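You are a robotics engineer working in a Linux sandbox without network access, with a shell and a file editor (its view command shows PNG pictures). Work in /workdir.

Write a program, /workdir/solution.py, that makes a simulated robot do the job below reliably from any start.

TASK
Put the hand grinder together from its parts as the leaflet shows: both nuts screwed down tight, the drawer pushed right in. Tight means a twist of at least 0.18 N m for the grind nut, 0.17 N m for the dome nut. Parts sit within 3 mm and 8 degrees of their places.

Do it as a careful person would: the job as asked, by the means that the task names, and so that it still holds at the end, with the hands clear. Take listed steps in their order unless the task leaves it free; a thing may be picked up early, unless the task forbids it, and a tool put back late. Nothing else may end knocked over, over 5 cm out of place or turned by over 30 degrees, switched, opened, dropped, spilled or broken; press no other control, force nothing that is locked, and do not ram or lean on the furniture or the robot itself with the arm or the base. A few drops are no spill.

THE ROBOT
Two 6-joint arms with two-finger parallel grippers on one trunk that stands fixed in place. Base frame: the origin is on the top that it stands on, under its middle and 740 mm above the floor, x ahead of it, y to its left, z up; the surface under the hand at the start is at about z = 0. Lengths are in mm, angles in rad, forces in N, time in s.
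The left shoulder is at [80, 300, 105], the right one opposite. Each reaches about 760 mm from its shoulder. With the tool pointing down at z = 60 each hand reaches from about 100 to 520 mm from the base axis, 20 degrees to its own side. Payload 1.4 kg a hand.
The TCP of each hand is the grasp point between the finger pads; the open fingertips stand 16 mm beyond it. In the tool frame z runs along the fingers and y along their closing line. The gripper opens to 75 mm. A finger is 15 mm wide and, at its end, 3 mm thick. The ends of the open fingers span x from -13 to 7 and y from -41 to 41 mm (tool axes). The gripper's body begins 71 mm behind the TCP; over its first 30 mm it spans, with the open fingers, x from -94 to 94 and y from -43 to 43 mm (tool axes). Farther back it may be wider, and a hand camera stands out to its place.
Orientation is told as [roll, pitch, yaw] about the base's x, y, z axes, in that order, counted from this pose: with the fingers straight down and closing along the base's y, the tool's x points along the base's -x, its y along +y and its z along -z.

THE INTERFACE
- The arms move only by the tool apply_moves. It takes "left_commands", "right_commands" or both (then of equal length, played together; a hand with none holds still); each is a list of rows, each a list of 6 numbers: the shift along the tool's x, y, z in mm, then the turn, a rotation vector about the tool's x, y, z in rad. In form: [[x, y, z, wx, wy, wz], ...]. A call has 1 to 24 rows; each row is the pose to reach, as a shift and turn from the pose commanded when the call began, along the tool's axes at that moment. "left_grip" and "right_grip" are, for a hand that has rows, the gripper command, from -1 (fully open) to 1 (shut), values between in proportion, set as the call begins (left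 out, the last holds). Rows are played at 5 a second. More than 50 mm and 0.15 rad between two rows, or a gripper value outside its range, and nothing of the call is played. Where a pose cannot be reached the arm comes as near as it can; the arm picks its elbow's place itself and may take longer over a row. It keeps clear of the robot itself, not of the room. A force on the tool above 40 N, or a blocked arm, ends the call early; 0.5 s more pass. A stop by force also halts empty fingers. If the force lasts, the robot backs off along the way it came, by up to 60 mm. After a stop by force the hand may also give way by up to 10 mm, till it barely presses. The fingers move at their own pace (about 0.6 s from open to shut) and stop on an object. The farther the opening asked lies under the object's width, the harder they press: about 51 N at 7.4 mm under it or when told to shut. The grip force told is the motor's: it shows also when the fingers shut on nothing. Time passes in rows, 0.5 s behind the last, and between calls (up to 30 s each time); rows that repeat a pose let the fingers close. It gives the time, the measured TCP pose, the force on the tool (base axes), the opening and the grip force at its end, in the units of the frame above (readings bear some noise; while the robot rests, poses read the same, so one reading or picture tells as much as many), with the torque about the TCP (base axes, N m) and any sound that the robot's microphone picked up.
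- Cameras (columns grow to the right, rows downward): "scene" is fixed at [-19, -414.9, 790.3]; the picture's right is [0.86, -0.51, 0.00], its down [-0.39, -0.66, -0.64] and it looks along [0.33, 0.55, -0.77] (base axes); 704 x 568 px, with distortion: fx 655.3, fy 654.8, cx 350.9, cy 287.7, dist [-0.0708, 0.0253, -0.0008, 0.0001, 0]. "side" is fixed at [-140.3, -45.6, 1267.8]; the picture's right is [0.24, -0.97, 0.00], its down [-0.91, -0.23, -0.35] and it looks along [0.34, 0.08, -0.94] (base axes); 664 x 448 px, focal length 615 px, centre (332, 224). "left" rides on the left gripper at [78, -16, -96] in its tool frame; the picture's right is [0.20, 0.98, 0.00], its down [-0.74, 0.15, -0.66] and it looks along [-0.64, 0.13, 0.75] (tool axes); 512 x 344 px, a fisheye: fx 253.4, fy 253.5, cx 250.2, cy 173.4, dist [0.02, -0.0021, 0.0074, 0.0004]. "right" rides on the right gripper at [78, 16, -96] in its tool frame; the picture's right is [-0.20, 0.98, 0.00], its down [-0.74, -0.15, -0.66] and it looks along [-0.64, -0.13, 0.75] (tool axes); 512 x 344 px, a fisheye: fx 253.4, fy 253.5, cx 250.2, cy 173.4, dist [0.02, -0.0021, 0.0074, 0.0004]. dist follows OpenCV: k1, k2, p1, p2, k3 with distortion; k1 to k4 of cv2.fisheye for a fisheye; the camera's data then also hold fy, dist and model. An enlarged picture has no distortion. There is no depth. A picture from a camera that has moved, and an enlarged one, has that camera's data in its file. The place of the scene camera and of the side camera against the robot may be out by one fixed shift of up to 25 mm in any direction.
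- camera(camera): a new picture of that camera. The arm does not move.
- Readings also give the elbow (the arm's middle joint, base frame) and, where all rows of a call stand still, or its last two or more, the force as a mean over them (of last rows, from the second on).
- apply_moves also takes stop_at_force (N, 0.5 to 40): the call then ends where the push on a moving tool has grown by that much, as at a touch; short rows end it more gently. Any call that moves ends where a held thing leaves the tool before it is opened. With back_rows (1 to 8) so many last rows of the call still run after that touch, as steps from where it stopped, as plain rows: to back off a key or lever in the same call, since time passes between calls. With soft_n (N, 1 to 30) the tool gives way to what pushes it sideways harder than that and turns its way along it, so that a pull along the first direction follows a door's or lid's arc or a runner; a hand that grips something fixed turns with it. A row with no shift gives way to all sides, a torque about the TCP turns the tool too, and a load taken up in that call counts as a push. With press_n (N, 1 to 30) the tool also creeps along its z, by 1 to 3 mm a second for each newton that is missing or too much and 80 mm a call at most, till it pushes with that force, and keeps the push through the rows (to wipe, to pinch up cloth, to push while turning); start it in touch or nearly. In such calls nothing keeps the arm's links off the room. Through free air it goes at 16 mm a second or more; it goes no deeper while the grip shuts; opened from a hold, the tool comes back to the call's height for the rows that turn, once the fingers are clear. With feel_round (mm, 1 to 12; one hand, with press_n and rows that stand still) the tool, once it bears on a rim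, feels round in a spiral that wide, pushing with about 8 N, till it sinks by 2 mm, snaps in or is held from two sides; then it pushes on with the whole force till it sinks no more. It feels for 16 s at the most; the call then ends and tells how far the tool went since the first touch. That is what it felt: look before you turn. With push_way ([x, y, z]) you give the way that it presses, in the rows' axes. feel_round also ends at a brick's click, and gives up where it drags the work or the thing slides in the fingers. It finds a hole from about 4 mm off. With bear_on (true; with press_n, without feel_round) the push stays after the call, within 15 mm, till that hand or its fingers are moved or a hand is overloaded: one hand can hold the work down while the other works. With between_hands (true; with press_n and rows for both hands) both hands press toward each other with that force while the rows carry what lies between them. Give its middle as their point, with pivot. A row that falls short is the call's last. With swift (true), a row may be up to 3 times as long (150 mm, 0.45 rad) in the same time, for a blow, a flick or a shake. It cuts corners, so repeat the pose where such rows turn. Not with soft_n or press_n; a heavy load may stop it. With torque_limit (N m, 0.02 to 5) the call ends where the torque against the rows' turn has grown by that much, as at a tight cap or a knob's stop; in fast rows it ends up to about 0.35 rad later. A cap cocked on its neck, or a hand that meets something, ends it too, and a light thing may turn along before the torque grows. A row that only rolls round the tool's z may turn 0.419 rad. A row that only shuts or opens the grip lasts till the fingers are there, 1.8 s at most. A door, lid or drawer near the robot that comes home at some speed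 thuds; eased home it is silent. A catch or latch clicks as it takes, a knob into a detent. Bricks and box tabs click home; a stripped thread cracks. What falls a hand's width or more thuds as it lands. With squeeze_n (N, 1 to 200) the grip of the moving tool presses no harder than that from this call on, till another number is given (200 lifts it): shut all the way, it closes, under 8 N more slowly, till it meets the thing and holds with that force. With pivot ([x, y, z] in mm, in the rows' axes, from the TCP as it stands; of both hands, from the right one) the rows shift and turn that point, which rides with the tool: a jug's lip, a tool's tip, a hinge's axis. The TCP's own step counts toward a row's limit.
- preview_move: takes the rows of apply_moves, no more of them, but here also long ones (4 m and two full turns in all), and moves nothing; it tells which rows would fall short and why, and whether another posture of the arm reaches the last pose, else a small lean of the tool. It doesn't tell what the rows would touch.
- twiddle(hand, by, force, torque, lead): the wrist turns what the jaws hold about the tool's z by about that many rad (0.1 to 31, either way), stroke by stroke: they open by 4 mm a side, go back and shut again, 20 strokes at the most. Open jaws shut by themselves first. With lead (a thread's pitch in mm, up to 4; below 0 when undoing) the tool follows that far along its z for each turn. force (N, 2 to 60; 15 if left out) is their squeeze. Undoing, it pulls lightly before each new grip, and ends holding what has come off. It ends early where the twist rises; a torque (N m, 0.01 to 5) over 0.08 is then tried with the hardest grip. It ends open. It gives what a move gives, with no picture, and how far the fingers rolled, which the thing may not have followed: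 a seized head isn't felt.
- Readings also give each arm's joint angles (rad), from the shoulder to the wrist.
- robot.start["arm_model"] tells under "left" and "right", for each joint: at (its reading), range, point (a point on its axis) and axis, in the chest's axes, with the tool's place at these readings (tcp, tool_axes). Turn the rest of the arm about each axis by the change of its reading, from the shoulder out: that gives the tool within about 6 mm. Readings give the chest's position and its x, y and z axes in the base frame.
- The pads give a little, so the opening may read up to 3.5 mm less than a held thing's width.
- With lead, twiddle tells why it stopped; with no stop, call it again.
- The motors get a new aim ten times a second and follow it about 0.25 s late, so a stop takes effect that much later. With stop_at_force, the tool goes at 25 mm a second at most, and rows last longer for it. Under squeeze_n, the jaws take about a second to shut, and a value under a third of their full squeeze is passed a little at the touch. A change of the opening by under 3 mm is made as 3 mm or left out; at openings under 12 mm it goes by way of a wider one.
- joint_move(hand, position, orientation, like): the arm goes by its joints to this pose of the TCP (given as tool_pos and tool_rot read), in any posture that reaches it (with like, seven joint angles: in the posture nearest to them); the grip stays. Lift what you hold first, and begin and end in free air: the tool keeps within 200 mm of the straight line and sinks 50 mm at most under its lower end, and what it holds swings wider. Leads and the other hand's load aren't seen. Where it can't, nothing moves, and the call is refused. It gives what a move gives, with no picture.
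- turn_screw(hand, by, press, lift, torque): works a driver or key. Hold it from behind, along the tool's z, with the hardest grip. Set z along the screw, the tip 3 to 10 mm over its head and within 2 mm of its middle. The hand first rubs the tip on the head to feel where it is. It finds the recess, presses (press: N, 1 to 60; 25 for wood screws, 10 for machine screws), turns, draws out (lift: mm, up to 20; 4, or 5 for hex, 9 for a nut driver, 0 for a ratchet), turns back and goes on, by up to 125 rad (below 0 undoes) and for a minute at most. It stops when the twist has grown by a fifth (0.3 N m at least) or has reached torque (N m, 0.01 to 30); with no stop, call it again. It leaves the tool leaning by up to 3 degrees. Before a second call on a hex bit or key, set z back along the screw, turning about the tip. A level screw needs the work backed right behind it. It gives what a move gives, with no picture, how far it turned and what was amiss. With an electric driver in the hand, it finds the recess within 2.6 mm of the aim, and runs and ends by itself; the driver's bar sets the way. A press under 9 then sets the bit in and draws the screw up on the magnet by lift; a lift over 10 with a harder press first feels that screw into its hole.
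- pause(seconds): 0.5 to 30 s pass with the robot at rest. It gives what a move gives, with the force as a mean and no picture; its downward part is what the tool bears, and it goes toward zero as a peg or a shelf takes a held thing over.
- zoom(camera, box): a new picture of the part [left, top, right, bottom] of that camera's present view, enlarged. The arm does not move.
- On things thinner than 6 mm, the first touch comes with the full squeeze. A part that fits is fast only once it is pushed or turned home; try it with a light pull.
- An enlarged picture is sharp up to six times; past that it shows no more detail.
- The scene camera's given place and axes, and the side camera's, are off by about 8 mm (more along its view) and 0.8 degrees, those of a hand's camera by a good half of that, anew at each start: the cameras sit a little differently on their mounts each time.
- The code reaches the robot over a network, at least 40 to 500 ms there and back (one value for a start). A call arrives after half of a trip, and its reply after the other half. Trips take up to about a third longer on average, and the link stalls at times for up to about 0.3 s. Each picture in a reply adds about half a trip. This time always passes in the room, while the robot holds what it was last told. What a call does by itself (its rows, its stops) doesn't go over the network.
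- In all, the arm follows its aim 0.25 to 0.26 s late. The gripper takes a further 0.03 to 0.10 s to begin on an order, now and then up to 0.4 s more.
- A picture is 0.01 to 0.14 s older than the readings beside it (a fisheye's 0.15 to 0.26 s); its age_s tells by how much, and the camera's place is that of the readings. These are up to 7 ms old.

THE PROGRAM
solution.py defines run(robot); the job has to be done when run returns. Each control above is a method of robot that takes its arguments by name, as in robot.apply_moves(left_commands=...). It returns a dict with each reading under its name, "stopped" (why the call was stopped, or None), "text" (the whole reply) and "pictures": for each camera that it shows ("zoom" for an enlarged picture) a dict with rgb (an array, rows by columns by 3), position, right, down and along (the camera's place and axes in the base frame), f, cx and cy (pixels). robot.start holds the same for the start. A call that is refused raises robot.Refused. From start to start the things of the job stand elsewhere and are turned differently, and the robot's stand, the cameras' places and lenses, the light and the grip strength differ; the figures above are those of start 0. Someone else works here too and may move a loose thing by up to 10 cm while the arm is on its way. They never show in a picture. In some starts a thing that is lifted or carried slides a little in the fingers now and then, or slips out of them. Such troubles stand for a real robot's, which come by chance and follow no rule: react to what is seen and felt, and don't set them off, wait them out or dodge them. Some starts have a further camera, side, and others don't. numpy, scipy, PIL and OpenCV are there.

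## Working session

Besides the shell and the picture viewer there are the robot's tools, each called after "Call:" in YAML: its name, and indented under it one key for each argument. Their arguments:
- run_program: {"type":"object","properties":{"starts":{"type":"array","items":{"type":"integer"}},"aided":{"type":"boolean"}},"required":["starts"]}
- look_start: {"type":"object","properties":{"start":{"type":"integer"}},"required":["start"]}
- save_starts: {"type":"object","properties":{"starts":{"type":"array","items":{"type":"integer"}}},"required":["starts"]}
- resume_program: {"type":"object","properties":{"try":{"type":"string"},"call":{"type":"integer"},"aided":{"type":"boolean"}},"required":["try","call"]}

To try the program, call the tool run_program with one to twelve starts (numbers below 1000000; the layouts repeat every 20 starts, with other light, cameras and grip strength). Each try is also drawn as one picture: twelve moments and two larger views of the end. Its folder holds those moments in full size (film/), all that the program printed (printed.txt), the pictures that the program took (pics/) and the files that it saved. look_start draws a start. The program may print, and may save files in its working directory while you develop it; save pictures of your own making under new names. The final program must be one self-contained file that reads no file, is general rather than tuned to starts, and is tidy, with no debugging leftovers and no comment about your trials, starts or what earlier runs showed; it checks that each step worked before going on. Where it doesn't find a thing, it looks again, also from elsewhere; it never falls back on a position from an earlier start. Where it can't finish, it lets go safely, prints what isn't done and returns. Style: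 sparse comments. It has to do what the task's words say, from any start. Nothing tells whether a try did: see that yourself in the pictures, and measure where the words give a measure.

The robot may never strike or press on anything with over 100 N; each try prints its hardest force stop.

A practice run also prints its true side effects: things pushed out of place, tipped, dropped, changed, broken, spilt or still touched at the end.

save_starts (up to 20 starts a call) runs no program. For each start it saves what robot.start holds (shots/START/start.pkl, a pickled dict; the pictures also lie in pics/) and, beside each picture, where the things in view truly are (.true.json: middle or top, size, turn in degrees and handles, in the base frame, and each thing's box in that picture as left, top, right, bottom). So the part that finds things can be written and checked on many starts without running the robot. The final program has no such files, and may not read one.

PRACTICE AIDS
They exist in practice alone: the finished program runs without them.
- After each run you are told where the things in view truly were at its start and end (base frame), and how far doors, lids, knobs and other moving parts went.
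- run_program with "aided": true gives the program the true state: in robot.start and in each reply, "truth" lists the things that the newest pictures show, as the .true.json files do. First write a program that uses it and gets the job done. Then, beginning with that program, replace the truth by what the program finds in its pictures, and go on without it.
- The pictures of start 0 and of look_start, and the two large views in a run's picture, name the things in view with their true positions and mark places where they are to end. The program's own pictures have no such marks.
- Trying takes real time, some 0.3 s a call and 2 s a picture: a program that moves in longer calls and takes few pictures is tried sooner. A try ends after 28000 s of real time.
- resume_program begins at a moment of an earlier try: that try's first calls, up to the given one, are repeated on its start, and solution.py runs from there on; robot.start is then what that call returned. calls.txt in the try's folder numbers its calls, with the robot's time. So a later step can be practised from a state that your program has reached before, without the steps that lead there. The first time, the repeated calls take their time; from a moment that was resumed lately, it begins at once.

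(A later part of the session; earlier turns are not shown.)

```bash
cd /workdir && cat src/planner.py
```

```text
from survey import *

# ---------------------------------------------------------------- choosing grips

# Where a part is gripped, and its seat in the body. The rest are distances out from that seat along its way:
# where it is let go, where it first has to be in line, and where it is clear of the body.
Fit = collections.namedtuple("Fit", "width contacts seat way release mouth clear")
FITS = {
    "cone burr": Fit(29, [(0, 0, 7), (0, 0, 11)], Z * 64.5, Z, 9, 101.5, 118),
    "ring burr": Fit(44, [(0, 0, 15), (0, 0, 19)], Z * 64, Z, 2.5, 14, 118),
    "hopper": Fit(20, [(0, 0, 45.5)], Z * 72, Z, 1, 63.5, 110),
    "grind nut": Fit(30, [(0, 0, 7), (0, 0, 10)], Z * 124, Z, 7.5, 42, 58),
    "lock ring": Fit(20, [(0, 0, 7), (0, 0, 10)], Z * 134, Z, 1.5, 32, 48),
    "crank": Fit(22.8, [(0, 0, 9.8)], Z * 144, Z, .3, 22, 38),
    "dome nut": Fit(24, [(0, 0, 7.5), (0, 0, 11)], Z * 156, Z, 7, 10, 26),
    "drawer": Fit(58.2, [(0, 33, 25), (0, 48, 25)], np.array([0, -52, 14]), -Y, 47, 88.4, 108),
}
AFTER_CRANK = ("dome nut", "drawer")
SPARE = 16
HOVER = 45 * Z
REGRASP = 2.5
Grips = collections.namedtuple("Grips", "poses kinds widths costs")


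def pinch(point, yaw, tilt, depth=3):
    """The tool with its pads on a point, depth mm back from the fingertips."""
    return shift(point) @ pointing(yaw, tilt) @ shift((-2, 0, depth - 16))


def grips_on(name):
    """All grips on a part, in its own frame. Those of one kind differ only by the part's symmetry."""
    fit, rows = FITS[name], []
    yaws = {"crank": circle(4), "drawer": circle(2) + np.pi / 2}.get(name, circle(24))
    tilts = np.arange(-40, 61, 10) if name in ("hopper", "drawer") else np.arange(-180, 180, 10)
    for point, depth, tilt in itertools.product(fit.contacts, (3, 6), tilts * DEG):
        rows.append((pinch(point, yaws, tilt, depth), fit.width, .5 * min(abs(tilt - .65), 1) + .4 * (depth < 6) + .8 * fit.contacts.index(point)))
    if name in TINTS:
        height = np.ptp(PIECES[name][0].grid[..., 2])
        rows.append((shift(Z * height / 2) @ spin(Z, yaws) @ spin(X, np.pi / 2) @ DOWN @ shift(-8 * Z), height, 1))
    poses, widths, costs = zip(*rows)
    kinds = np.arange(len(rows) * len(yaws)) // (len(yaws) if name in TINTS else 1)
    grips = Grips(np.vstack(poses), kinds, np.repeat(widths, len(yaws)), np.repeat(costs, len(yaws)))
    if name == "drawer":
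        # the fingers have to close past its front, which is wider than its box
        edges = [(np.interp(z, FINGER[:, 4], x), 0, z) for x in FINGER.T[:2] for z in range(-59, 17, 3)]
        grips.costs[hull_distance(apply(grips.poses, edges), *DRAWER_FRONT.hull).min(1) < 4] = np.inf
    return grips


class Planner:
    def __init__(self, world, arms):
        self.world, self.arms, self.failures = world, arms, []

    def strain(self, arm, tools, way, widths, solids):
        """How awkward it is to bring the tool to each pose from out along a way; inf where it cannot be done."""
        q = self.world.joints_for(arm.hand, shift(way * np.array([[0], [.3], [1]]))[:, None] @ tools)
        room = joint_room(q).min(0)
        cost, i = np.full(len(tools), np.inf), np.flatnonzero(room > .05)
        touch = [name for name in solids if name in ("board", "body", "it") or self.world.holders.get(name) == "body"]
        others = {name: pieces for name, pieces in solids.items() if name != "it"}
        gaps = arm.gaps(q[:, i].reshape(-1, 6), widths[1], others, touch).reshape(3, -1).min(0)
        cost[i] = np.where(gaps > 2, np.maximum(22 - gaps, 0) / 20, np.inf)
        i = np.flatnonzero(cost < np.inf)
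        shut = arm.gaps(q[0, i], widths[0], solids, touch)
        wide = arm.gaps(q[:, i].reshape(-1, 6), widths[1], solids, touch).reshape(3, -1).min(0)
        cost[i] += np.where(np.minimum(shut, wide) > 0, 3 * np.maximum(.3 - room[i], 0) + .12 * np.abs(q[0, i, 4:]).sum(1), np.inf)
        for hand, T in self.failures:
            cost += 1.5 * (hand == arm.hand) * np.exp(-norm(tools[:, :3, 3] - T[:3, 3]) / 60 - norm(norm(tools[:, :3, :3] - T[:3, :3])))
        return cost

    def costs(self, arm, name, T, grips, solids, way=HOVER):
        cost, solids = grips.costs.astype(float), {**solids, "it": self.world.pieces(name, T)}
        for width in np.unique(grips.widths):
            i = (grips.widths == width) & (cost < np.inf)
            cost[i] += self.strain(arm, T @ grips.poses[i], way, (width + 3, min(width + SPARE, 75)), solids)
        return cost

    def mount_costs(self, arm, name, grips, solids, body):
        """For each grip, the cost of fitting the part, and the turn about its own axis at which that is best done."""
        fit, turns = FITS[name], circle(2 if name == "hopper" else 1)
        if name == "crank":
            # gripped across its arm, the crank droops and jams
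            grips = grips._replace(costs=np.where(np.abs(grips.poses[:, 0, 1]) > .7, grips.costs, np.inf))
        gone = [part for part in list(FITS)[:list(FITS).index(name)] if self.world.holders.get(part) != "body"]
        solids = {key: pieces for key, pieces in solids.items() if key not in gone}
        place, way = body @ shift(fit.seat + fit.way * fit.release), body[:3, :3] @ fit.way * (fit.clear - fit.release)
        costs = np.array([self.costs(arm, name, place @ spin(Z, turn), grips, solids, way) for turn in turns])
        return costs.min(0), turns[costs.argmin(0)]

    def surroundings(self, *without):
        """What stands about once the idle arm is parked."""
        world = self.world
        parked = {arm.hand: arm_pieces(arm.hand, world.frames(arm.hand, arm.lookouts[0]), 75) for arm in self.arms}
        return {**world.solids(without), **parked}

    def with_crank(self, solids):
        return {**solids, "body": solids["body"] + self.world.pieces("crank", self.world.pose("body") @ shift(FITS["crank"].seat))}

    def stays_within_reach(self, name):
        """Whether a part can still be gripped once the crank stands out from the shaft."""
        solids, T = self.with_crank(self.surroundings(name, "crank")), self.world.pose(name)
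        return sum(np.isfinite(self.costs(arm, name, T, grips_on(name), solids)).sum() for arm in self.arms) > 3

    def rests(self, name, solids):
        """Poses in which a part could be put down to be gripped anew."""
        world, shape = self.world, self.world.shapes[name]
        grid = np.array([(x, y, 25.) for x in range(160, 421, 15) for y in range(-240, 271, 15)])
        free = np.min([hull_distance(grid, *piece.hull) for key, pieces in solids.items() if key != "board" for piece in pieces], 0)
        usable = (np.abs(world.beyond_board(grid)) > shape.radius + 10) & (world.beyond_board(grid) < shape.radius + 60)
        usable &= apply(inv(world.pose("leaflet")), grid)[:, 1] < -60
        merit = np.where(usable, 4 * np.minimum(free - shape.radius, 50), -999)
        spots = {np.argmax(merit - norm(grid[:, :2] - (290, y))) for y in (-100, 0, 100)}
        turns = spin(Z, circle(12))
        ways = [SAME, *(turns @ spin(Y, np.pi / 2))] if name in TINTS else list(turns)
        roll = world.pose(name)[2, 1]
        if name == "crank" and abs(roll) > .7:
            ways += list(turns @ spin(X, np.sign(roll) * 76 * DEG))
        return [world.laid(name, shift(grid[i] - apply(R, shape.middle)) @ R) for i in spots for R in ways]

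    def by_kind(self, grips, costs):
        """The least cost of each kind of grip, for each arm."""
        return np.array([costs(arm).reshape(grips.kinds[-1] + 1, -1).min(1) for arm in self.arms])

    def detours(self, name, solids):
        """Rests, what each kind of grip costs there, and what it costs to get from each to the part's seat."""
        solids = self.with_crank(solids) if name in AFTER_CRANK else solids
        grips, rests = grips_on(name), self.rests(name, solids)
        goal = self.by_kind(grips, lambda arm: self.mount_costs(arm, name, grips, solids, self.world.pose("body"))[0])
        tables = np.array([self.by_kind(grips, lambda arm: self.costs(arm, name, T, grips, solids)) for T in rests])
        for _ in range(3):
            onward = (tables + goal).min((1, 2))
            goal = np.minimum(goal, (tables + onward[:, None, None]).min(0) + REGRASP)
        return rests, onward, goal

    def choose_grip(self, name):
        """The arm, the grip and its width that lead best to the part's seat."""
        grips, solids, T = grips_on(name), self.surroundings(name), self.world.pose(name)
        here, poses = np.full((2, len(grips.poses)), np.inf), np.array([grips.poses] * 2)
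        for skew in (0, .2, .4):
            # in a tight spot, a part is gripped a little askew
            for axis in spin(Z, circle(8 if skew else 1))[:, :3, 0] if here.min() == np.inf else ():
                skewed = nudge(SAME, self.world.shapes[name].middle, np.r_[0, 0, 0, skew * axis @ T[:3, :3]]) @ grips.poses
                costs = np.array([self.costs(arm, name, T, grips._replace(poses=skewed), solids) for arm in self.arms])
                here, poses = np.minimum(here, costs), np.where((costs < here)[..., None, None], skewed, poses)
        goal = self.by_kind(grips, lambda arm: self.mount_costs(arm, name, grips, solids, self.world.pose("body"))[0])
        total = here + goal[:, grips.kinds]
        if total.min() > REGRASP + 1.5 and here.min() < np.inf:
            total = here + self.detours(name, solids)[2][:, grips.kinds]
        if total.min() == np.inf:
            raise Trouble(f"the {name} cannot be gripped")
        side, i = np.unravel_index(total.argmin(), total.shape)
        say("grip", name, self.arms[side].hand, total.min(), here[side, i], (here + goal[:, grips.kinds]).min(), "phi", slant(-grips.poses[i][:3, 2]) / DEG,
            "tilt", slant(-(T @ grips.poses[i])[:3, 2]) / DEG, grips.widths[i])
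        return self.arms[side], poses[side, i], grips.widths[i]

    def held(self, arm):
        """The present grip, for each turn of the part about its axis that leaves it the same."""
        turns = circle(24 if arm.load in TINTS else 1)
        poses = spin(Z, turns) @ inv(self.world.pose(arm.load)) @ arm.pose
        return turns, Grips(poses, 0 * turns, 0 * turns + arm.width + 3, 0 * turns)

    def choose_approach(self, arm):
        """The turn at which the held part can be fitted; None if it has to be gripped anew."""
        turns, grips = self.held(arm)
        costs, own = self.mount_costs(arm, arm.load, grips, self.surroundings(arm.load), self.world.pose("body"))
        return (turns + own)[costs.argmin()] if costs.min() < np.inf else None

    def choose_rest(self, arm):
        """A pose to put the held part down in."""
        (turns, grips), solids = self.held(arm), self.surroundings(arm.load)
        rests, onward, _ = self.detours(arm.load, solids)
        costs = np.array([self.costs(arm, arm.load, shift(Z * 1.5) @ T, grips, solids) for T in rests]) + np.minimum(onward, 99)[:, None]
        if costs.min() == np.inf:
            raise Trouble(f"there is no place for the {arm.load}")
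        rest, i = np.unravel_index(costs.argmin(), costs.shape)
        return rests[rest] @ spin(Z, turns[i])

    def widest_arc(self, point, tilts, widths, solids):
        """The arm, the tilt and the falling yaws of the longest turn that a hand can make about an upright axis."""
        best = (0, None, None, [])
        for arm, tilt in itertools.product(self.arms, tilts):
            yaws = heading(point - arm_base(arm.hand)) + np.linspace(1.7, -1.7, 35)
            cost = self.strain(arm, pinch(point, yaws, tilt), 8 * Z, widths, solids)
            for good, run in itertools.groupby(range(len(yaws)), lambda i: cost[i] < 1.4):
                run = list(run)
                if good and len(run) > 4:
                    best = max(best, ((2 - cost[run]).sum(), arm, tilt, yaws[run]), key=first)
        return best[1:]

    def choose_push(self, body, solids):
        """The cost, the arm and the tool's pose in the drawer's frame for pushing on its knob."""
        fit = FITS["drawer"]
        aside, tilt = np.array(list(itertools.product(np.linspace(-.6, .6, 5), (.8, .95)))).T
        tools = shift((0, -28.2, 19)) @ pointing(np.pi / 2 + aside, tilt) @ shift((4.6, 0, -16))
        costs = [self.strain(arm, body @ shift(fit.seat) @ tools, -70 * body[:3, 1], (0, 0), solids) + np.abs(aside) for arm in self.arms]
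        side, i = np.unravel_index(np.argmin(costs), np.shape(costs))
        return np.min(costs), self.arms[side], tools[i]

    def choose_turn(self):
        """How far the body has to be turned for the crank and the drawer to go on."""
        world, totals = self.world, []
        angles = np.array(sorted(range(-165, 181, 15), key=abs)) * DEG
        for angle in angles:
            body, solids, total = world.pose("body") @ spin(Z, angle), self.surroundings(*PARTS), .5 * abs(angle) + .8 * (angle != 0)
            solids["body"] = world.pieces("body", body)
            for name, fit in FITS.items():
                if name in ("crank", "drawer"):
                    total += min(self.mount_costs(arm, name, grips_on(name), solids, body)[0].min() for arm in self.arms)
                if name != "drawer":
                    solids["body"] += world.pieces(name, body @ shift(fit.seat))
            runway = apply(body, [(x, -185, 20) for x in (-40, 40)])
            if min(hull_distance(runway, *solids[name][0].hull).min() for name in ("leaflet", "trunk")) < 10:
                total = np.inf
            totals.append(total + self.choose_push(body, solids)[0])
            if totals[0] < 3:
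                break
        say("turn costs", np.array(totals))
        return angles[np.argmin(totals)]

    def choose_shove(self, angle):
        """An arm's way to push the body round by a corner, and the motion that this should give it, in its own frame."""
        world, options = self.world, []
        body, solids, others = world.pose("body"), self.surroundings(), self.surroundings("body")
        loose = [name for name in FITS if name in world.anchors]
        for face, arm in itertools.product(spin(Z, circle(4)), self.arms):
            pivot, way = apply(face, (-12, -40 * np.sign(angle), 0)), -face[:3, 0]
            swings = shift(pivot) @ spin(Z, np.linspace(0, angle, 8)) @ shift(-pivot)
            point = apply(body @ face, (73, 43 * np.sign(angle), 57))
            yaw, tilt = np.array(list(itertools.product(np.linspace(-1.5, 1.5, 11), (.1, .3, .5, .7)))).T
            tools = inv(body) @ pinch(point, heading(point - arm_base(arm.hand)) + yaw, tilt, 20)
            balls = hand_balls(arm.hand, 0)
            ahead = apply(tools, balls[:, :3]) @ way + balls[:, 3]
            cost = np.maximum(ahead[:, TIPS:22].max(1) - ahead[:, :TIPS].max(1), 0) / 6
            cost += self.strain(arm, body @ tools, HOVER, (0, 0), solids)
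            cost += self.strain(arm, body @ swings[-1] @ shift(8 * way) @ tools, HOVER, (0, 0), others)
            end = body @ swings[-1]
            foot = world.pieces("body", end)[0].hull
            cost += sum(max(min(world.shapes[name].radius, 40) - hull_distance(world.middle(name), *foot), 0) for name in loose) / 10
            cost += (norm((apply(inv(world.pose("board")), end[:3, 3])[:2] - (0, 30)) * (.5, 1)) / 35) ** 2
            tool = tools[cost.argmin()]
            path = np.array([tool, *(swings @ shift(26 * way) @ tool), swings[-1] @ shift(-4 * way) @ tool])
            options.append((cost.min(), arm, path, swings[-1]))
        say("shoves", np.array([option[0] for option in options]))
        if min(options, key=first)[0] == np.inf:
            raise Trouble("there is no room to turn the body")
        return min(options, key=first)[1:]
```

```bash
cd /workdir && cat src/arms.py src/survey.py
```

```text
from world import *

# ---------------------------------------------------------------- moving an arm

LOOKOUTS = np.array([(.45, -.6, 1.7, 1.35, .85, -1.8), (-.63, -.27, 1.66, 1.45, -.2, 1.75),
                     (-.39, -.95, 2.06, 1.43, -.58, 1.64), (-.12, -.56, 1.62, 1.43, .72, -1.84)])
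TIPS = 10


class Arm:
    def __init__(self, world, hand):
        self.world, self.hand, self.setbacks = world, hand, 0
        self.lookouts = LOOKOUTS * [SIDES[hand], 1, 1, 1, SIDES[hand], SIDES[hand]]
        self.take_command()

    @property
    def pose(self):
        return self.world.tool(self.hand)

    @property
    def width(self):
        return self.world.widths[self.hand]

    @property
    def load(self):
        return next((name for name in self.world.anchors if self.world.holders[name] == self.hand), None)

    def take_command(self):
        """Rows count from the commanded pose, so make that pose known."""
        self.command = read_tool(self.world.reply, self.hand)
        angles = Rotation.from_matrix((self.command @ DOWN)[:3, :3]).as_euler("xyz")
        with contextlib.suppress(self.world.robot.Refused):
            self.world.note(self.world.robot.joint_move(hand=self.hand, position=self.command[:3, 3].tolist(), orientation=angles.tolist()))

    def aim(self):
        return self.world.frames(self.hand, solve_joints(self.hand, self.command))[-1]

    def play(self, joints, opening=None, **options):
        """Run through postures, one a row. False if that was cut short."""
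        if np.isnan(joints).any():
            raise Trouble(f"the {self.hand} arm cannot reach")
        poses = link_frames(self.hand, np.clip(joints, LOWEST + .005, HIGHEST - .005))[-1]
        if opening is not None:
            options[self.hand + "_grip"] = float(np.clip(1 - opening / 37.5, -1, 1))
        for i in range(0, len(poses), 24):
            options[self.hand + "_commands"] = [step_between(SAME, inv(self.command) @ T).tolist() for T in poses[i:i + 24]]
            reply = self.world.robot.apply_moves(**options)
            self.world.note(reply)
            self.command = poses[i:i + 24][-1]
            if reply["stopped"] or "out of reach" in reply["text"]:
                say("stopped:", reply["stopped"] or reply["text"].split("out of reach")[1][:200])
            if "commanded pose is now the measured" in reply["text"]:
                self.command = read_tool(reply, self.hand)
                return False
            if reply["stopped"] or "out of reach" in reply["text"]:
                self.take_command()
                self.setbacks += 1
                raise Trouble(f"the {self.hand} arm fell short")
        return True

    def follow(self, joints, pace=40, hold=0, wait=0, swing=.125, **options):
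        """Run along a finely sampled path, by pace mm and swing rad a row at most, with still rows before and after."""
        joints = np.vstack([solve_joints(self.hand, self.command), joints])
        T = link_frames(self.hand, joints)[-1]
        turn = np.arccos(np.clip(((T[1:, :3, :3] * T[:-1, :3, :3]).sum((1, 2)) - 1) / 2, -1, 1))
        rows = np.r_[0, np.cumsum(np.maximum(norm(np.diff(T[:, :3, 3], axis=0)) / pace, turn / swing) + 1e-9)]
        if np.isnan(rows).any():
            raise Trouble(f"the {self.hand} arm cannot reach")
        marks = np.r_[[0] * wait, np.linspace(0, rows[-1], int(rows[-1]) + 2)[1:], [rows[-1]] * hold]
        return self.play(np.array([np.interp(marks, rows, column) for column in joints.T]).T, **options)

    def glide(self, T, pace=15, **options):
        """Go straight to a pose."""
        start = self.aim()
        step = step_between(start, T)
        line = np.array([nudge(start, start[:3, 3], step * t) for t in np.linspace(0, 1, 9)[1:]])
        return self.follow(self.world.joints_for(self.hand, line), pace, **options)

    def move(self, by, **options):
        return self.glide(shift(by) @ self.aim(), **options)

    def grip(self, opening, rows=4, **options):
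        return self.follow(solve_joints(self.hand, self.command), hold=rows, opening=opening, **options)

    def settle(self, T, within=(.8, .8, 1), tries=5):
        """Work the tool onto a pose against the joints' friction."""
        for _ in range(tries):
            miss, aim = step_between(self.pose, T), self.aim()
            if (np.abs(miss[:3]) < within).all() and norm(miss[3:]) < DEG:
                return True
            lead = step_between(T, aim) + .7 * miss
            self.glide(nudge(T, T[:3, 3], np.clip(lead, -spreads(9, 3), spreads(9, 3))), pace=3, hold=1)
        return False

    def gaps(self, q, width, solids=None, touch=(), laden=False):
        """The free space round the arm in each posture. The fingertips may come close to what is in `touch`."""
        world, balls = self.world, hand_balls(self.hand, width)
        balls[:, 3] += .05 * np.clip(8 - balls[:, 2], 0, 100)
        frames = world.frames(self.hand, q)
        foot, shoulder, elbow, wrist = (frame[:, :3, 3] for frame in frames[:4])
        points = apply(frames[-1], balls[:-2, :3])
        own = np.min([rod_distance(points, *rod) for rod in ((foot, shoulder), (shoulder, elbow), (elbow, wrist))], 0)
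        gaps = (own - balls[:-2, 3] - 46).min(1)
        if laden and self.load:
            outline = apply(inv(self.pose) @ world.pose(self.load), world.shapes[self.load].start)
            outline = outline[np.unique(np.floor(outline / 12), axis=0, return_index=True)[1]]
            balls = np.vstack([balls, np.c_[outline, np.full(len(outline), 2)]])
        forearm = elbow[:, None] + (wrist - elbow)[:, None] * np.linspace(0, 1, 5)[:, None]
        points, radii = np.hstack([apply(frames[-1], balls[:, :3]), forearm]), np.r_[balls[:, 3], [55] * 5]
        near = np.where(np.arange(len(radii)) < TIPS, 8, 1)
        gaps = np.minimum(gaps, ((points[..., 2] - radii) * (near if touch else 1)).min(1))
        for name, pieces in (solids or world.solids([self.load])).items():
            for piece in pieces * (name != self.hand):
                close = hull_distance(frames[-1][:, :3, 3], *piece.hull) < (600 if name in (*SIDES, "trunk") else 230)
                berth = (name in SIDES) * (32 * (piece.hull[0][2, 3] > 260) + 4 * min(self.setbacks, 4))
                free = (hull_distance(points[close], *piece.hull) - radii - berth) * (near if name in touch else 1)
                gaps[close] = np.minimum(gaps[close], free.min(1, initial=999))
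        return gaps

    def route(self, goal, width):
        """A clear path in joint space, as short as random detours find it."""
        start = solve_joints(self.hand, self.command)
        ends = self.gaps(np.array([start, goal]), width, laden=True)
        rng = np.random.default_rng(0)
        detours = [[], [self.lookouts[0]]]
        for _ in range(150):
            rise = rng.normal(0, [.2, .3, .25, .25, .2, .3]) * rng.uniform(.2, 1.3) - [0, .15, 0, 0, 0, 0]
            detours += [[start + (goal - start) * rng.uniform() + rise], [start + rise, goal + rise]]
        paths = [np.array([start, *np.clip(np.reshape(vias, (-1, 6)), LOWEST + .04, HIGHEST - .04), goal]) for vias in detours]
        legs = [norm(np.diff(path, axis=0) * [350, 400, 400, 220, 170, 100]) for path in paths]
        for i in np.argsort([leg.sum() + 20 * len(leg) for leg in legs]):
            done = np.r_[0, np.cumsum(legs[i])]
            marks = np.linspace(0, done[-1], int(done[-1] / 12) + 2)
            q = np.array([np.interp(marks, done, column) for column in paths[i].T]).T
            need = np.minimum(np.minimum(ends[0] - 2 + .08 * marks, ends[1] - 2 + .08 * marks[::-1]), 22)
            if not np.isnan(solve_joints(self.hand, link_frames(self.hand, q)[-1])).any():
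                if all((self.gaps(q[k], width, laden=True) > need[k]).all() for k in (slice(2, None, 5), slice(None))):
                    return q
        raise Trouble(f"no clear way for the {self.hand} arm")

    def travel(self, goal, opening=None):
        """Go to a pose or a posture round whatever is in the way."""
        q = goal if goal.ndim == 1 else self.world.joints_for(self.hand, goal)
        if joint_room(q) < 0:
            raise Trouble(f"the {self.hand} arm cannot reach")
        if norm(q - self.world.joints[self.hand]) > .03 or opening is not None:
            path = self.route(q, max(self.width, opening or 0))
            if not self.follow(path, 30 if self.load else 42, hold=1, opening=opening):
                raise Trouble(f"the {self.hand} arm was stopped on its way")

    def park(self, lookout=0):
        self.travel(self.lookouts[lookout], None if self.load or self.width > 72 else 75)

    def withdraw(self):
        """Go a short way straight to where there is most room."""
        ways = np.array([80 * spin(Z, a)[:3, 0] + Z * rise for a in np.arange(12) * np.pi / 6 for rise in (10, 40)])
        line = shift(ways[:, None] * np.linspace(.2, 1, 5)[:, None]) @ self.aim()
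        q = self.world.joints_for(self.hand, line.reshape(-1, 4, 4))
        gaps = np.where(joint_room(q) > 0, self.gaps(np.nan_to_num(q), self.width), -999).reshape(-1, 5)
        if gaps[:, 0].max() < 60:
            self.move(ways[gaps.sum(1).argmax()])

    def rise(self):
        """Go straight up till there is room."""
        q = self.world.joints_for(self.hand, shift(Z * np.arange(0, 140, 10)[:, None]) @ self.aim())
        q = q[np.cumprod(joint_room(q) > .02) > 0]
        if len(q):
            self.move(Z * 10 * np.minimum(self.gaps(q, self.width, laden=True), 20).argmax())
from arms import *

# ---------------------------------------------------------------- finding things

LARGE = ("body", "hopper", "drawer", "crank")
# the small parts' colours beside the board's: log of red to green, and of blue to green
TINTS = {"ring burr": (-.11, .19), "cone burr": (-.11, .16), "grind nut": (-.14, .24), "dome nut": (.06, -.36), "lock ring": (.72, .14)}
TWO_FACED = ("ring burr", "grind nut", "lock ring")
MIDDLE = np.array([330., 50, 10])
SURE = .58
BONUS = {"grind nut": .15, "ring burr": .1}


def circle(count):
    return np.arange(count) * 2 * np.pi / count


def attitudes(name):
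    """The ways in which a thing may lie."""
    if name in TINTS:
        tilts = {0: 1, 22: 6, 45: 10, 68: 12, 90: 12, 112: 12, 145: 8, 180: 1}
        return [spin(Z, a) @ spin(Y, tilt * DEG) for tilt, count in tilts.items() for a in circle(count) if tilt <= 90 or name not in TWO_FACED]
    if name == "crank":
        return [spin(Z, a) @ spin(X, roll * DEG) for roll in (0, 76, -76) for a in circle(30)]
    return list(spin(Z, circle(36)[:18 if name == "hopper" else 36]))


def turned_over(shape, T):
    return T @ shift(shape.middle) @ spin(X, np.pi) @ shift(-shape.middle)


def chroma(pixels):
    r, g, b = np.log(np.mean(pixels, 0) + 8)
    return np.array([r - g, b - g])


def dotted(view, T):
    """Whether the grind nut's ring of dots shows on the top of a part at T."""
    uv = view.project(apply(T, spin(Z, circle(96))[:, :3, 0] * 12.2 + 10 * Z)).astype(np.float32)
    waves = np.abs(np.fft.rfft(cv2.remap(view.tone.mean(2), uv[None], None, cv2.INTER_LINEAR)[0])) / 48
    return waves[12] > .03 + 1.5 * np.median(waves[8:17])


class Survey:
    def __init__(self, world, arms):
        self.world, self.arms = world, arms
        self.overviews, self.white = {}, {}

    def overview(self, camera):
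        """A whole picture, with the camera's error taken out by means of what is known already."""
        world = self.world
        self.overviews[camera] = picture = world.picture(camera)
        if camera in SIDES and world.widths[camera] > 72:
            world.measure_fingers(camera, picture, camera)
        if "board" not in world.anchors:
            self.find_board(camera)
        if "board" in world.anchors and world.measure(camera, picture, "board") > FOUND:
            grid = np.array([(x, y, 1) for x in np.linspace(-.9, .9, 15) for y in np.linspace(-.9, .9, 9)]) * BOARD
            points, placed = apply(world.pose("board"), grid), world.camera(camera)
            rgb, valid = resample(picture, apply(inv(placed), points).reshape(15, 9, 3))
            clear = valid.ravel() & ~world.screen(camera)(points, placed[:3, 3])
            self.white[camera] = chroma([np.median(rgb.reshape(-1, 3)[clear], 0)])
        else:
            del self.overviews[camera]

    def view(self, camera, spot, reach, size, picture=None):
        return View(picture or self.overviews[camera], self.world.camera(camera), spot, reach, size, self.world.screen(camera))

    def find_board(self, camera):
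        shape, view = self.world.shapes["board"], self.view(camera, MIDDLE, 480, 200)
        places = itertools.product((-60, 0, 60), (-120, -40, 40, 120), circle(90)[:45])
        guesses = [view.match(shape, shift(MIDDLE + [x, y, -10]) @ spin(Z, yaw), 70) for x, y, yaw in places]
        fits = [view.fit(shape, T, T, np.diag(spreads(30, 4) ** 2)) for _, T in sorted(guesses, key=first)[-8:]]
        score, T, _ = max(fits, key=first)
        if score > .55:
            away = heading(T[:3, 0]) + np.pi * (T[:2, 1] @ T[:2, 3] < 0)
            self.world.put("board", shift(T[:3, 3] * [1, 1, 0]) @ spin(Z, away), spreads([40, 40, .1], [.01, .01, 4]))

    def find_leaflet(self):
        """It stands somewhere along the board's far side."""
        world, shape, board = self.world, self.world.shapes["leaflet"], self.world.pose("board")
        world.forget("leaflet")
        views = [self.view(camera, apply(board, (0, 240, 100)), 450, 220) for camera in self.overviews]
        best = board @ shift(Y * 185)
        for across, out, turn in ((range(-200, 201, 16), range(-36, 37, 12), range(-9, 10, 3)), (range(-12, 13, 4), range(-8, 9, 4), range(-2, 3))):
            poses = (best @ shift((x, y, 0)) @ spin(Z, yaw * DEG) for x, y, yaw in itertools.product(across, out, turn))
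            best = max(poses, key=lambda T: sum(view.match(shape, T, 0)[0] for view in views))
        world.put("leaflet", best, spreads(1, 1), "board")

    def spots(self):
        """Places round the board where a picture shows something compact that is not known yet, the clearest first."""
        world, found = self.world, []
        grid = np.dstack([*np.meshgrid(np.arange(-480, 480, 2.), np.arange(-380, 300, 2.)), np.full((340, 480), 18)])
        points = apply(world.pose("board"), grid)
        along, behind, _ = np.moveaxis(apply(inv(world.pose("leaflet")), points), -1, 0)
        table = (points[..., 0] > 0) & ((np.abs(along) > 210) | (behind < 15))
        for camera, picture in self.overviews.items():
            placed = world.camera(camera)
            rgb, valid = resample(picture, apply(inv(placed), points))
            eye = placed[:3, 3]
            ground = eye + (points[2::4, 2::4].reshape(-1, 3) - eye) * (eye[2] - 1) / (eye[2] - 18)
            hidden = cv2.resize(world.screen(camera)(ground, eye).reshape(85, 120).astype(np.float32), (480, 340))
            clear = cv2.erode((valid & (hidden < .3)).astype(np.uint8), np.ones((3, 3)))
            gx, gy = np.gradient(cv2.GaussianBlur(tones(rgb), (0, 0), 1), axis=(0, 1))
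            a, b, c = (cv2.GaussianBlur((u * v).sum(2) * clear, (0, 0), 4) for u, v in ((gx, gx), (gx, gy), (gy, gy)))
            busy = np.sqrt(np.maximum(a + c - np.hypot(a - c, 2 * b), 0))
            peaks = (busy == cv2.dilate(busy, np.ones((17, 17)))) & (busy > .07) & table
            for spot, strength, colour in zip(points[peaks], busy[peaks], cv2.blur(rgb, (9, 9))[peaks]):
                if chroma([colour])[0] - self.white[camera][0] > -.35:
                    found.append((strength * (1 if camera in SIDES else .4), camera, spot))
        return [(camera, spot) for _, camera, spot in sorted(found, key=first, reverse=True)]

    def guesses(self, name, view, spot, span):
        shape = self.world.shapes[name]
        poses = (self.world.laid(name, shift(spot - apply(R, shape.middle)) @ R) for R in attitudes(name))
        return [view.match(shape, T, span) for T in poses]

    def recognise(self, name, camera, picture, spot, span=15):
        """How well, and in which pose, a thing fits a close picture."""
        shape, fits = self.world.shapes[name], []
        view = self.view(camera, spot, shape.radius + span + 3, 170, picture)
        doubt = np.diag(spreads([8, 8, 4], [10, 10, .1] if name in TINTS else [.5, .5, 6] if name == "body" else [5, 5, 6]) ** 2)
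        guesses = self.guesses(name, view, spot, span)
        for _, T in sorted(guesses, key=first)[-8:] + guesses[:1] * (name in TINTS):
            T = view.fit(shape, T, self.world.laid(name, T), doubt, (2.5, 1.2))[1]
            close = self.view(camera, apply(T, shape.middle), 1.2 * shape.radius, int(90 + 2.5 * shape.radius), picture)
            score, T, _ = close.fit(shape, T, self.world.laid(name, T), doubt, (2.5, 1.2))
            outline = close.samples(shape, T)[1]
            close.screen, close.valid = None, np.ones_like(close.valid)
            score *= min(1, 1.6 * len(outline) / len(close.samples(shape, T)[1]))
            if name in TINTS and len(outline):
                inside = cv2.fillConvexPoly(np.zeros(close.valid.shape, np.uint8), cv2.convexHull(outline.astype(np.int32)), 1)
                score -= max(norm(chroma(close.rgb[inside > 0]) - self.white[camera] - TINTS[name]) - .2, 0)
            if name == "grind nut":
                T = T if T[:3, 2] @ (close.eye - T[:3, 3]) > 0 else turned_over(shape, T)
                score, T = (score, T) if dotted(close, T) else (score - .2, turned_over(shape, T))
            propped = .5 < T[2, 2] < .985 and abs(self.world.beyond_board(apply(T, shape.middle))) > shape.radius + 5
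            fits.append((score + .03 * (T[2, 2] > .985) - .1 * propped + BONUS.get(name, 0), name, T, camera, picture))
        return max(fits, key=first)

    def accept(self, score, name, T, camera, picture):
        if name == "body":
            T = shift([*T[:2, 3], BOARD[2]]) @ spin(Z, heading(T[:3, 0]))
        self.world.put(name, T, spreads([8, 8, .2], [.1, .1, 3]) if name == "body" else spreads([8, 8, 5], 6))
        self.world.rest(name)
        self.world.measure(camera, picture, name)
        for other in sorted(self.overviews.keys() - {camera}) if name == "body" else ():
            if other not in SIDES:
                self.world.loosen((other, "camera"), spreads(12, .3))
            self.world.look(other, name)
        self.world.rest(name)
        say("found", name, camera, score, self.world.middle(name), slant(self.world.pose(name)[:3, 2]) / DEG)

    def find_large(self, name, least):
        world, shape, rough, tried = self.world, self.world.shapes[name], [], []
        for camera, spot in self.spots()[:50]:
            spot = spot + Z * (shape.middle[2] - 8)
            view = self.view(camera, spot, 1.6 * shape.radius, int(70 + shape.radius))
            score, T = max(self.guesses(name, view, spot, .6 * shape.radius), key=first)
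            sight = apply(T, shape.middle) - view.eye
            rough.append((score, camera, view.eye + sight * (spot - view.eye)[2] / sight[2]))
        best = (0,)
        for _, camera, spot in sorted(rough, key=first, reverse=True):
            if len(tried) < 5 and best[0] < .7 and not any(camera == c and norm(spot - p) < 12 for c, p in tried):
                tried.append((camera, spot))
                picture = world.picture(camera, spot, shape.radius + 15) or self.overviews[camera]
                best = max(best, self.recognise(name, camera, picture, spot), key=first)
        if best[0] > least:
            self.accept(*best)

    def find_small(self, least):
        world, tried, unsure = self.world, [], []
        for camera, spot in self.spots():
            missing = [name for name in TINTS if name not in world.anchors]
            taken = [world.middle(name) for name in TINTS if name not in missing] + [p for c, p in tried if c == camera]
            if missing and len(tried) < 10 + 3 * len(missing) and all(norm(spot - p) > 22 for p in taken):
                tried.append((camera, spot))
                picture = world.picture(camera, spot, 36) or self.overviews[camera]
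                best = max((self.recognise(name, camera, picture, spot) for name in missing), key=first)
                if best[0] > SURE:
                    self.accept(*best)
                else:
                    say("unsure", best[:2], camera, spot)
                    unsure.append(best)
        for score, name, T, *sight in sorted(unsure, key=first, reverse=True):
            apart = all(norm(T[:3, 3] - world.middle(other)) > 22 for other in TINTS if other in world.anchors)
            if score > least and name not in world.anchors and apart:
                self.accept(score, name, T, *sight)

    def park(self, lookout):
        for arm in self.arms:
            with contextlib.suppress(Trouble):
                arm.park(lookout)

    def search(self, *names):
        """Look, from several places if need be, till these things are known."""
        world = self.world
        for lookout, least in enumerate(np.linspace(.55, .47, len(LOOKOUTS))):
            if all(name in world.anchors for name in names):
                break
            self.park(lookout)
            self.overviews = {}
            for camera in sorted(world.lenses):
                self.overview(camera)
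            for name in LARGE:
                if name not in world.anchors:
                    self.find_large(name, least)
            self.find_small(least)
        return all(name in world.anchors for name in names)

    def orient(self, cameras):
        """Find the board and the leaflet afresh."""
        self.world.reset_errors()
        self.world.forget("leaflet")
        self.world.forget("board")
        self.overviews = {}
        for camera in cameras:
            self.overview(camera)
        if self.overviews:
            self.find_leaflet()
        return bool(self.overviews)

    def begin(self):
        """Raise the arms, first the one that is farther from the leaflet, and find everything."""
        fixed, raised = sorted(self.world.lenses.keys() - SIDES.keys()), []
        far_side = self.world.pose("board")[:3, 1] if self.orient(fixed) else X
        for arm in sorted(self.arms, key=lambda arm: arm.pose[:3, 3] @ far_side):
            arm.withdraw()
            arm.park()
            raised.append(arm.hand)
            if not self.orient(raised):
                self.orient(fixed)
        for lookout in range(1, len(LOOKOUTS)):
            if not self.overviews:
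                self.park(lookout)
                self.orient(raised + fixed)
        if not self.overviews:
            raise Trouble("the parts board was not found")
        self.search(*PARTS)
        return True

    def inspect(self, name, camera):
        """Look closely at a loose thing. False if it is not there any more."""
        world, shape = self.world, self.world.shapes[name]
        picture = world.picture(camera, world.middle(name), shape.radius + 20) or world.picture(camera)
        score, _, T, *_ = sight = self.recognise(name, camera, picture, world.middle(name), 20)
        alike = world.pose(name)[:3, 2] @ T[:3, 2] > .97 and (name in (*TINTS, "hopper") or world.pose(name)[:3, 0] @ T[:3, 0] > .97)
        least = max(score - BONUS.get(name, 0) - (.2 if alike else .06), FOUND)
        world.loosen(name, spreads(2, 3))
        kept = world.measure(camera, picture, name, least=least)
        say("inspect", name, score, kept, alike, world.surprise)
        if score > .5 and kept < least:
            self.accept(*sight)
        elif kept > FOUND:
            world.rest(name)
        return score > .5 or kept > FOUND

    def find_body_again(self):
        """Search for the body, with all that is on it."""
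        world, bare = self.world, self.world.shapes["body"]
        self.park(0)
        on = {name: inv(world.pose("body")) @ world.pose(name) for name in world.anchors if world.holders[name] == "body"}
        world.shapes["body"] = Shape(sum((world.pieces(*item) for item in on.items()), BODY))
        world.shapes["body"].middle = bare.middle
        for name in ("body", *on):
            world.forget(name)
        found = self.search("body")
        world.shapes["body"] = bare
        if not found:
            raise Trouble("the body was not found")
        for name, T in on.items():
            world.put(name, world.pose("body") @ T, spreads(1, 2), "body")
```

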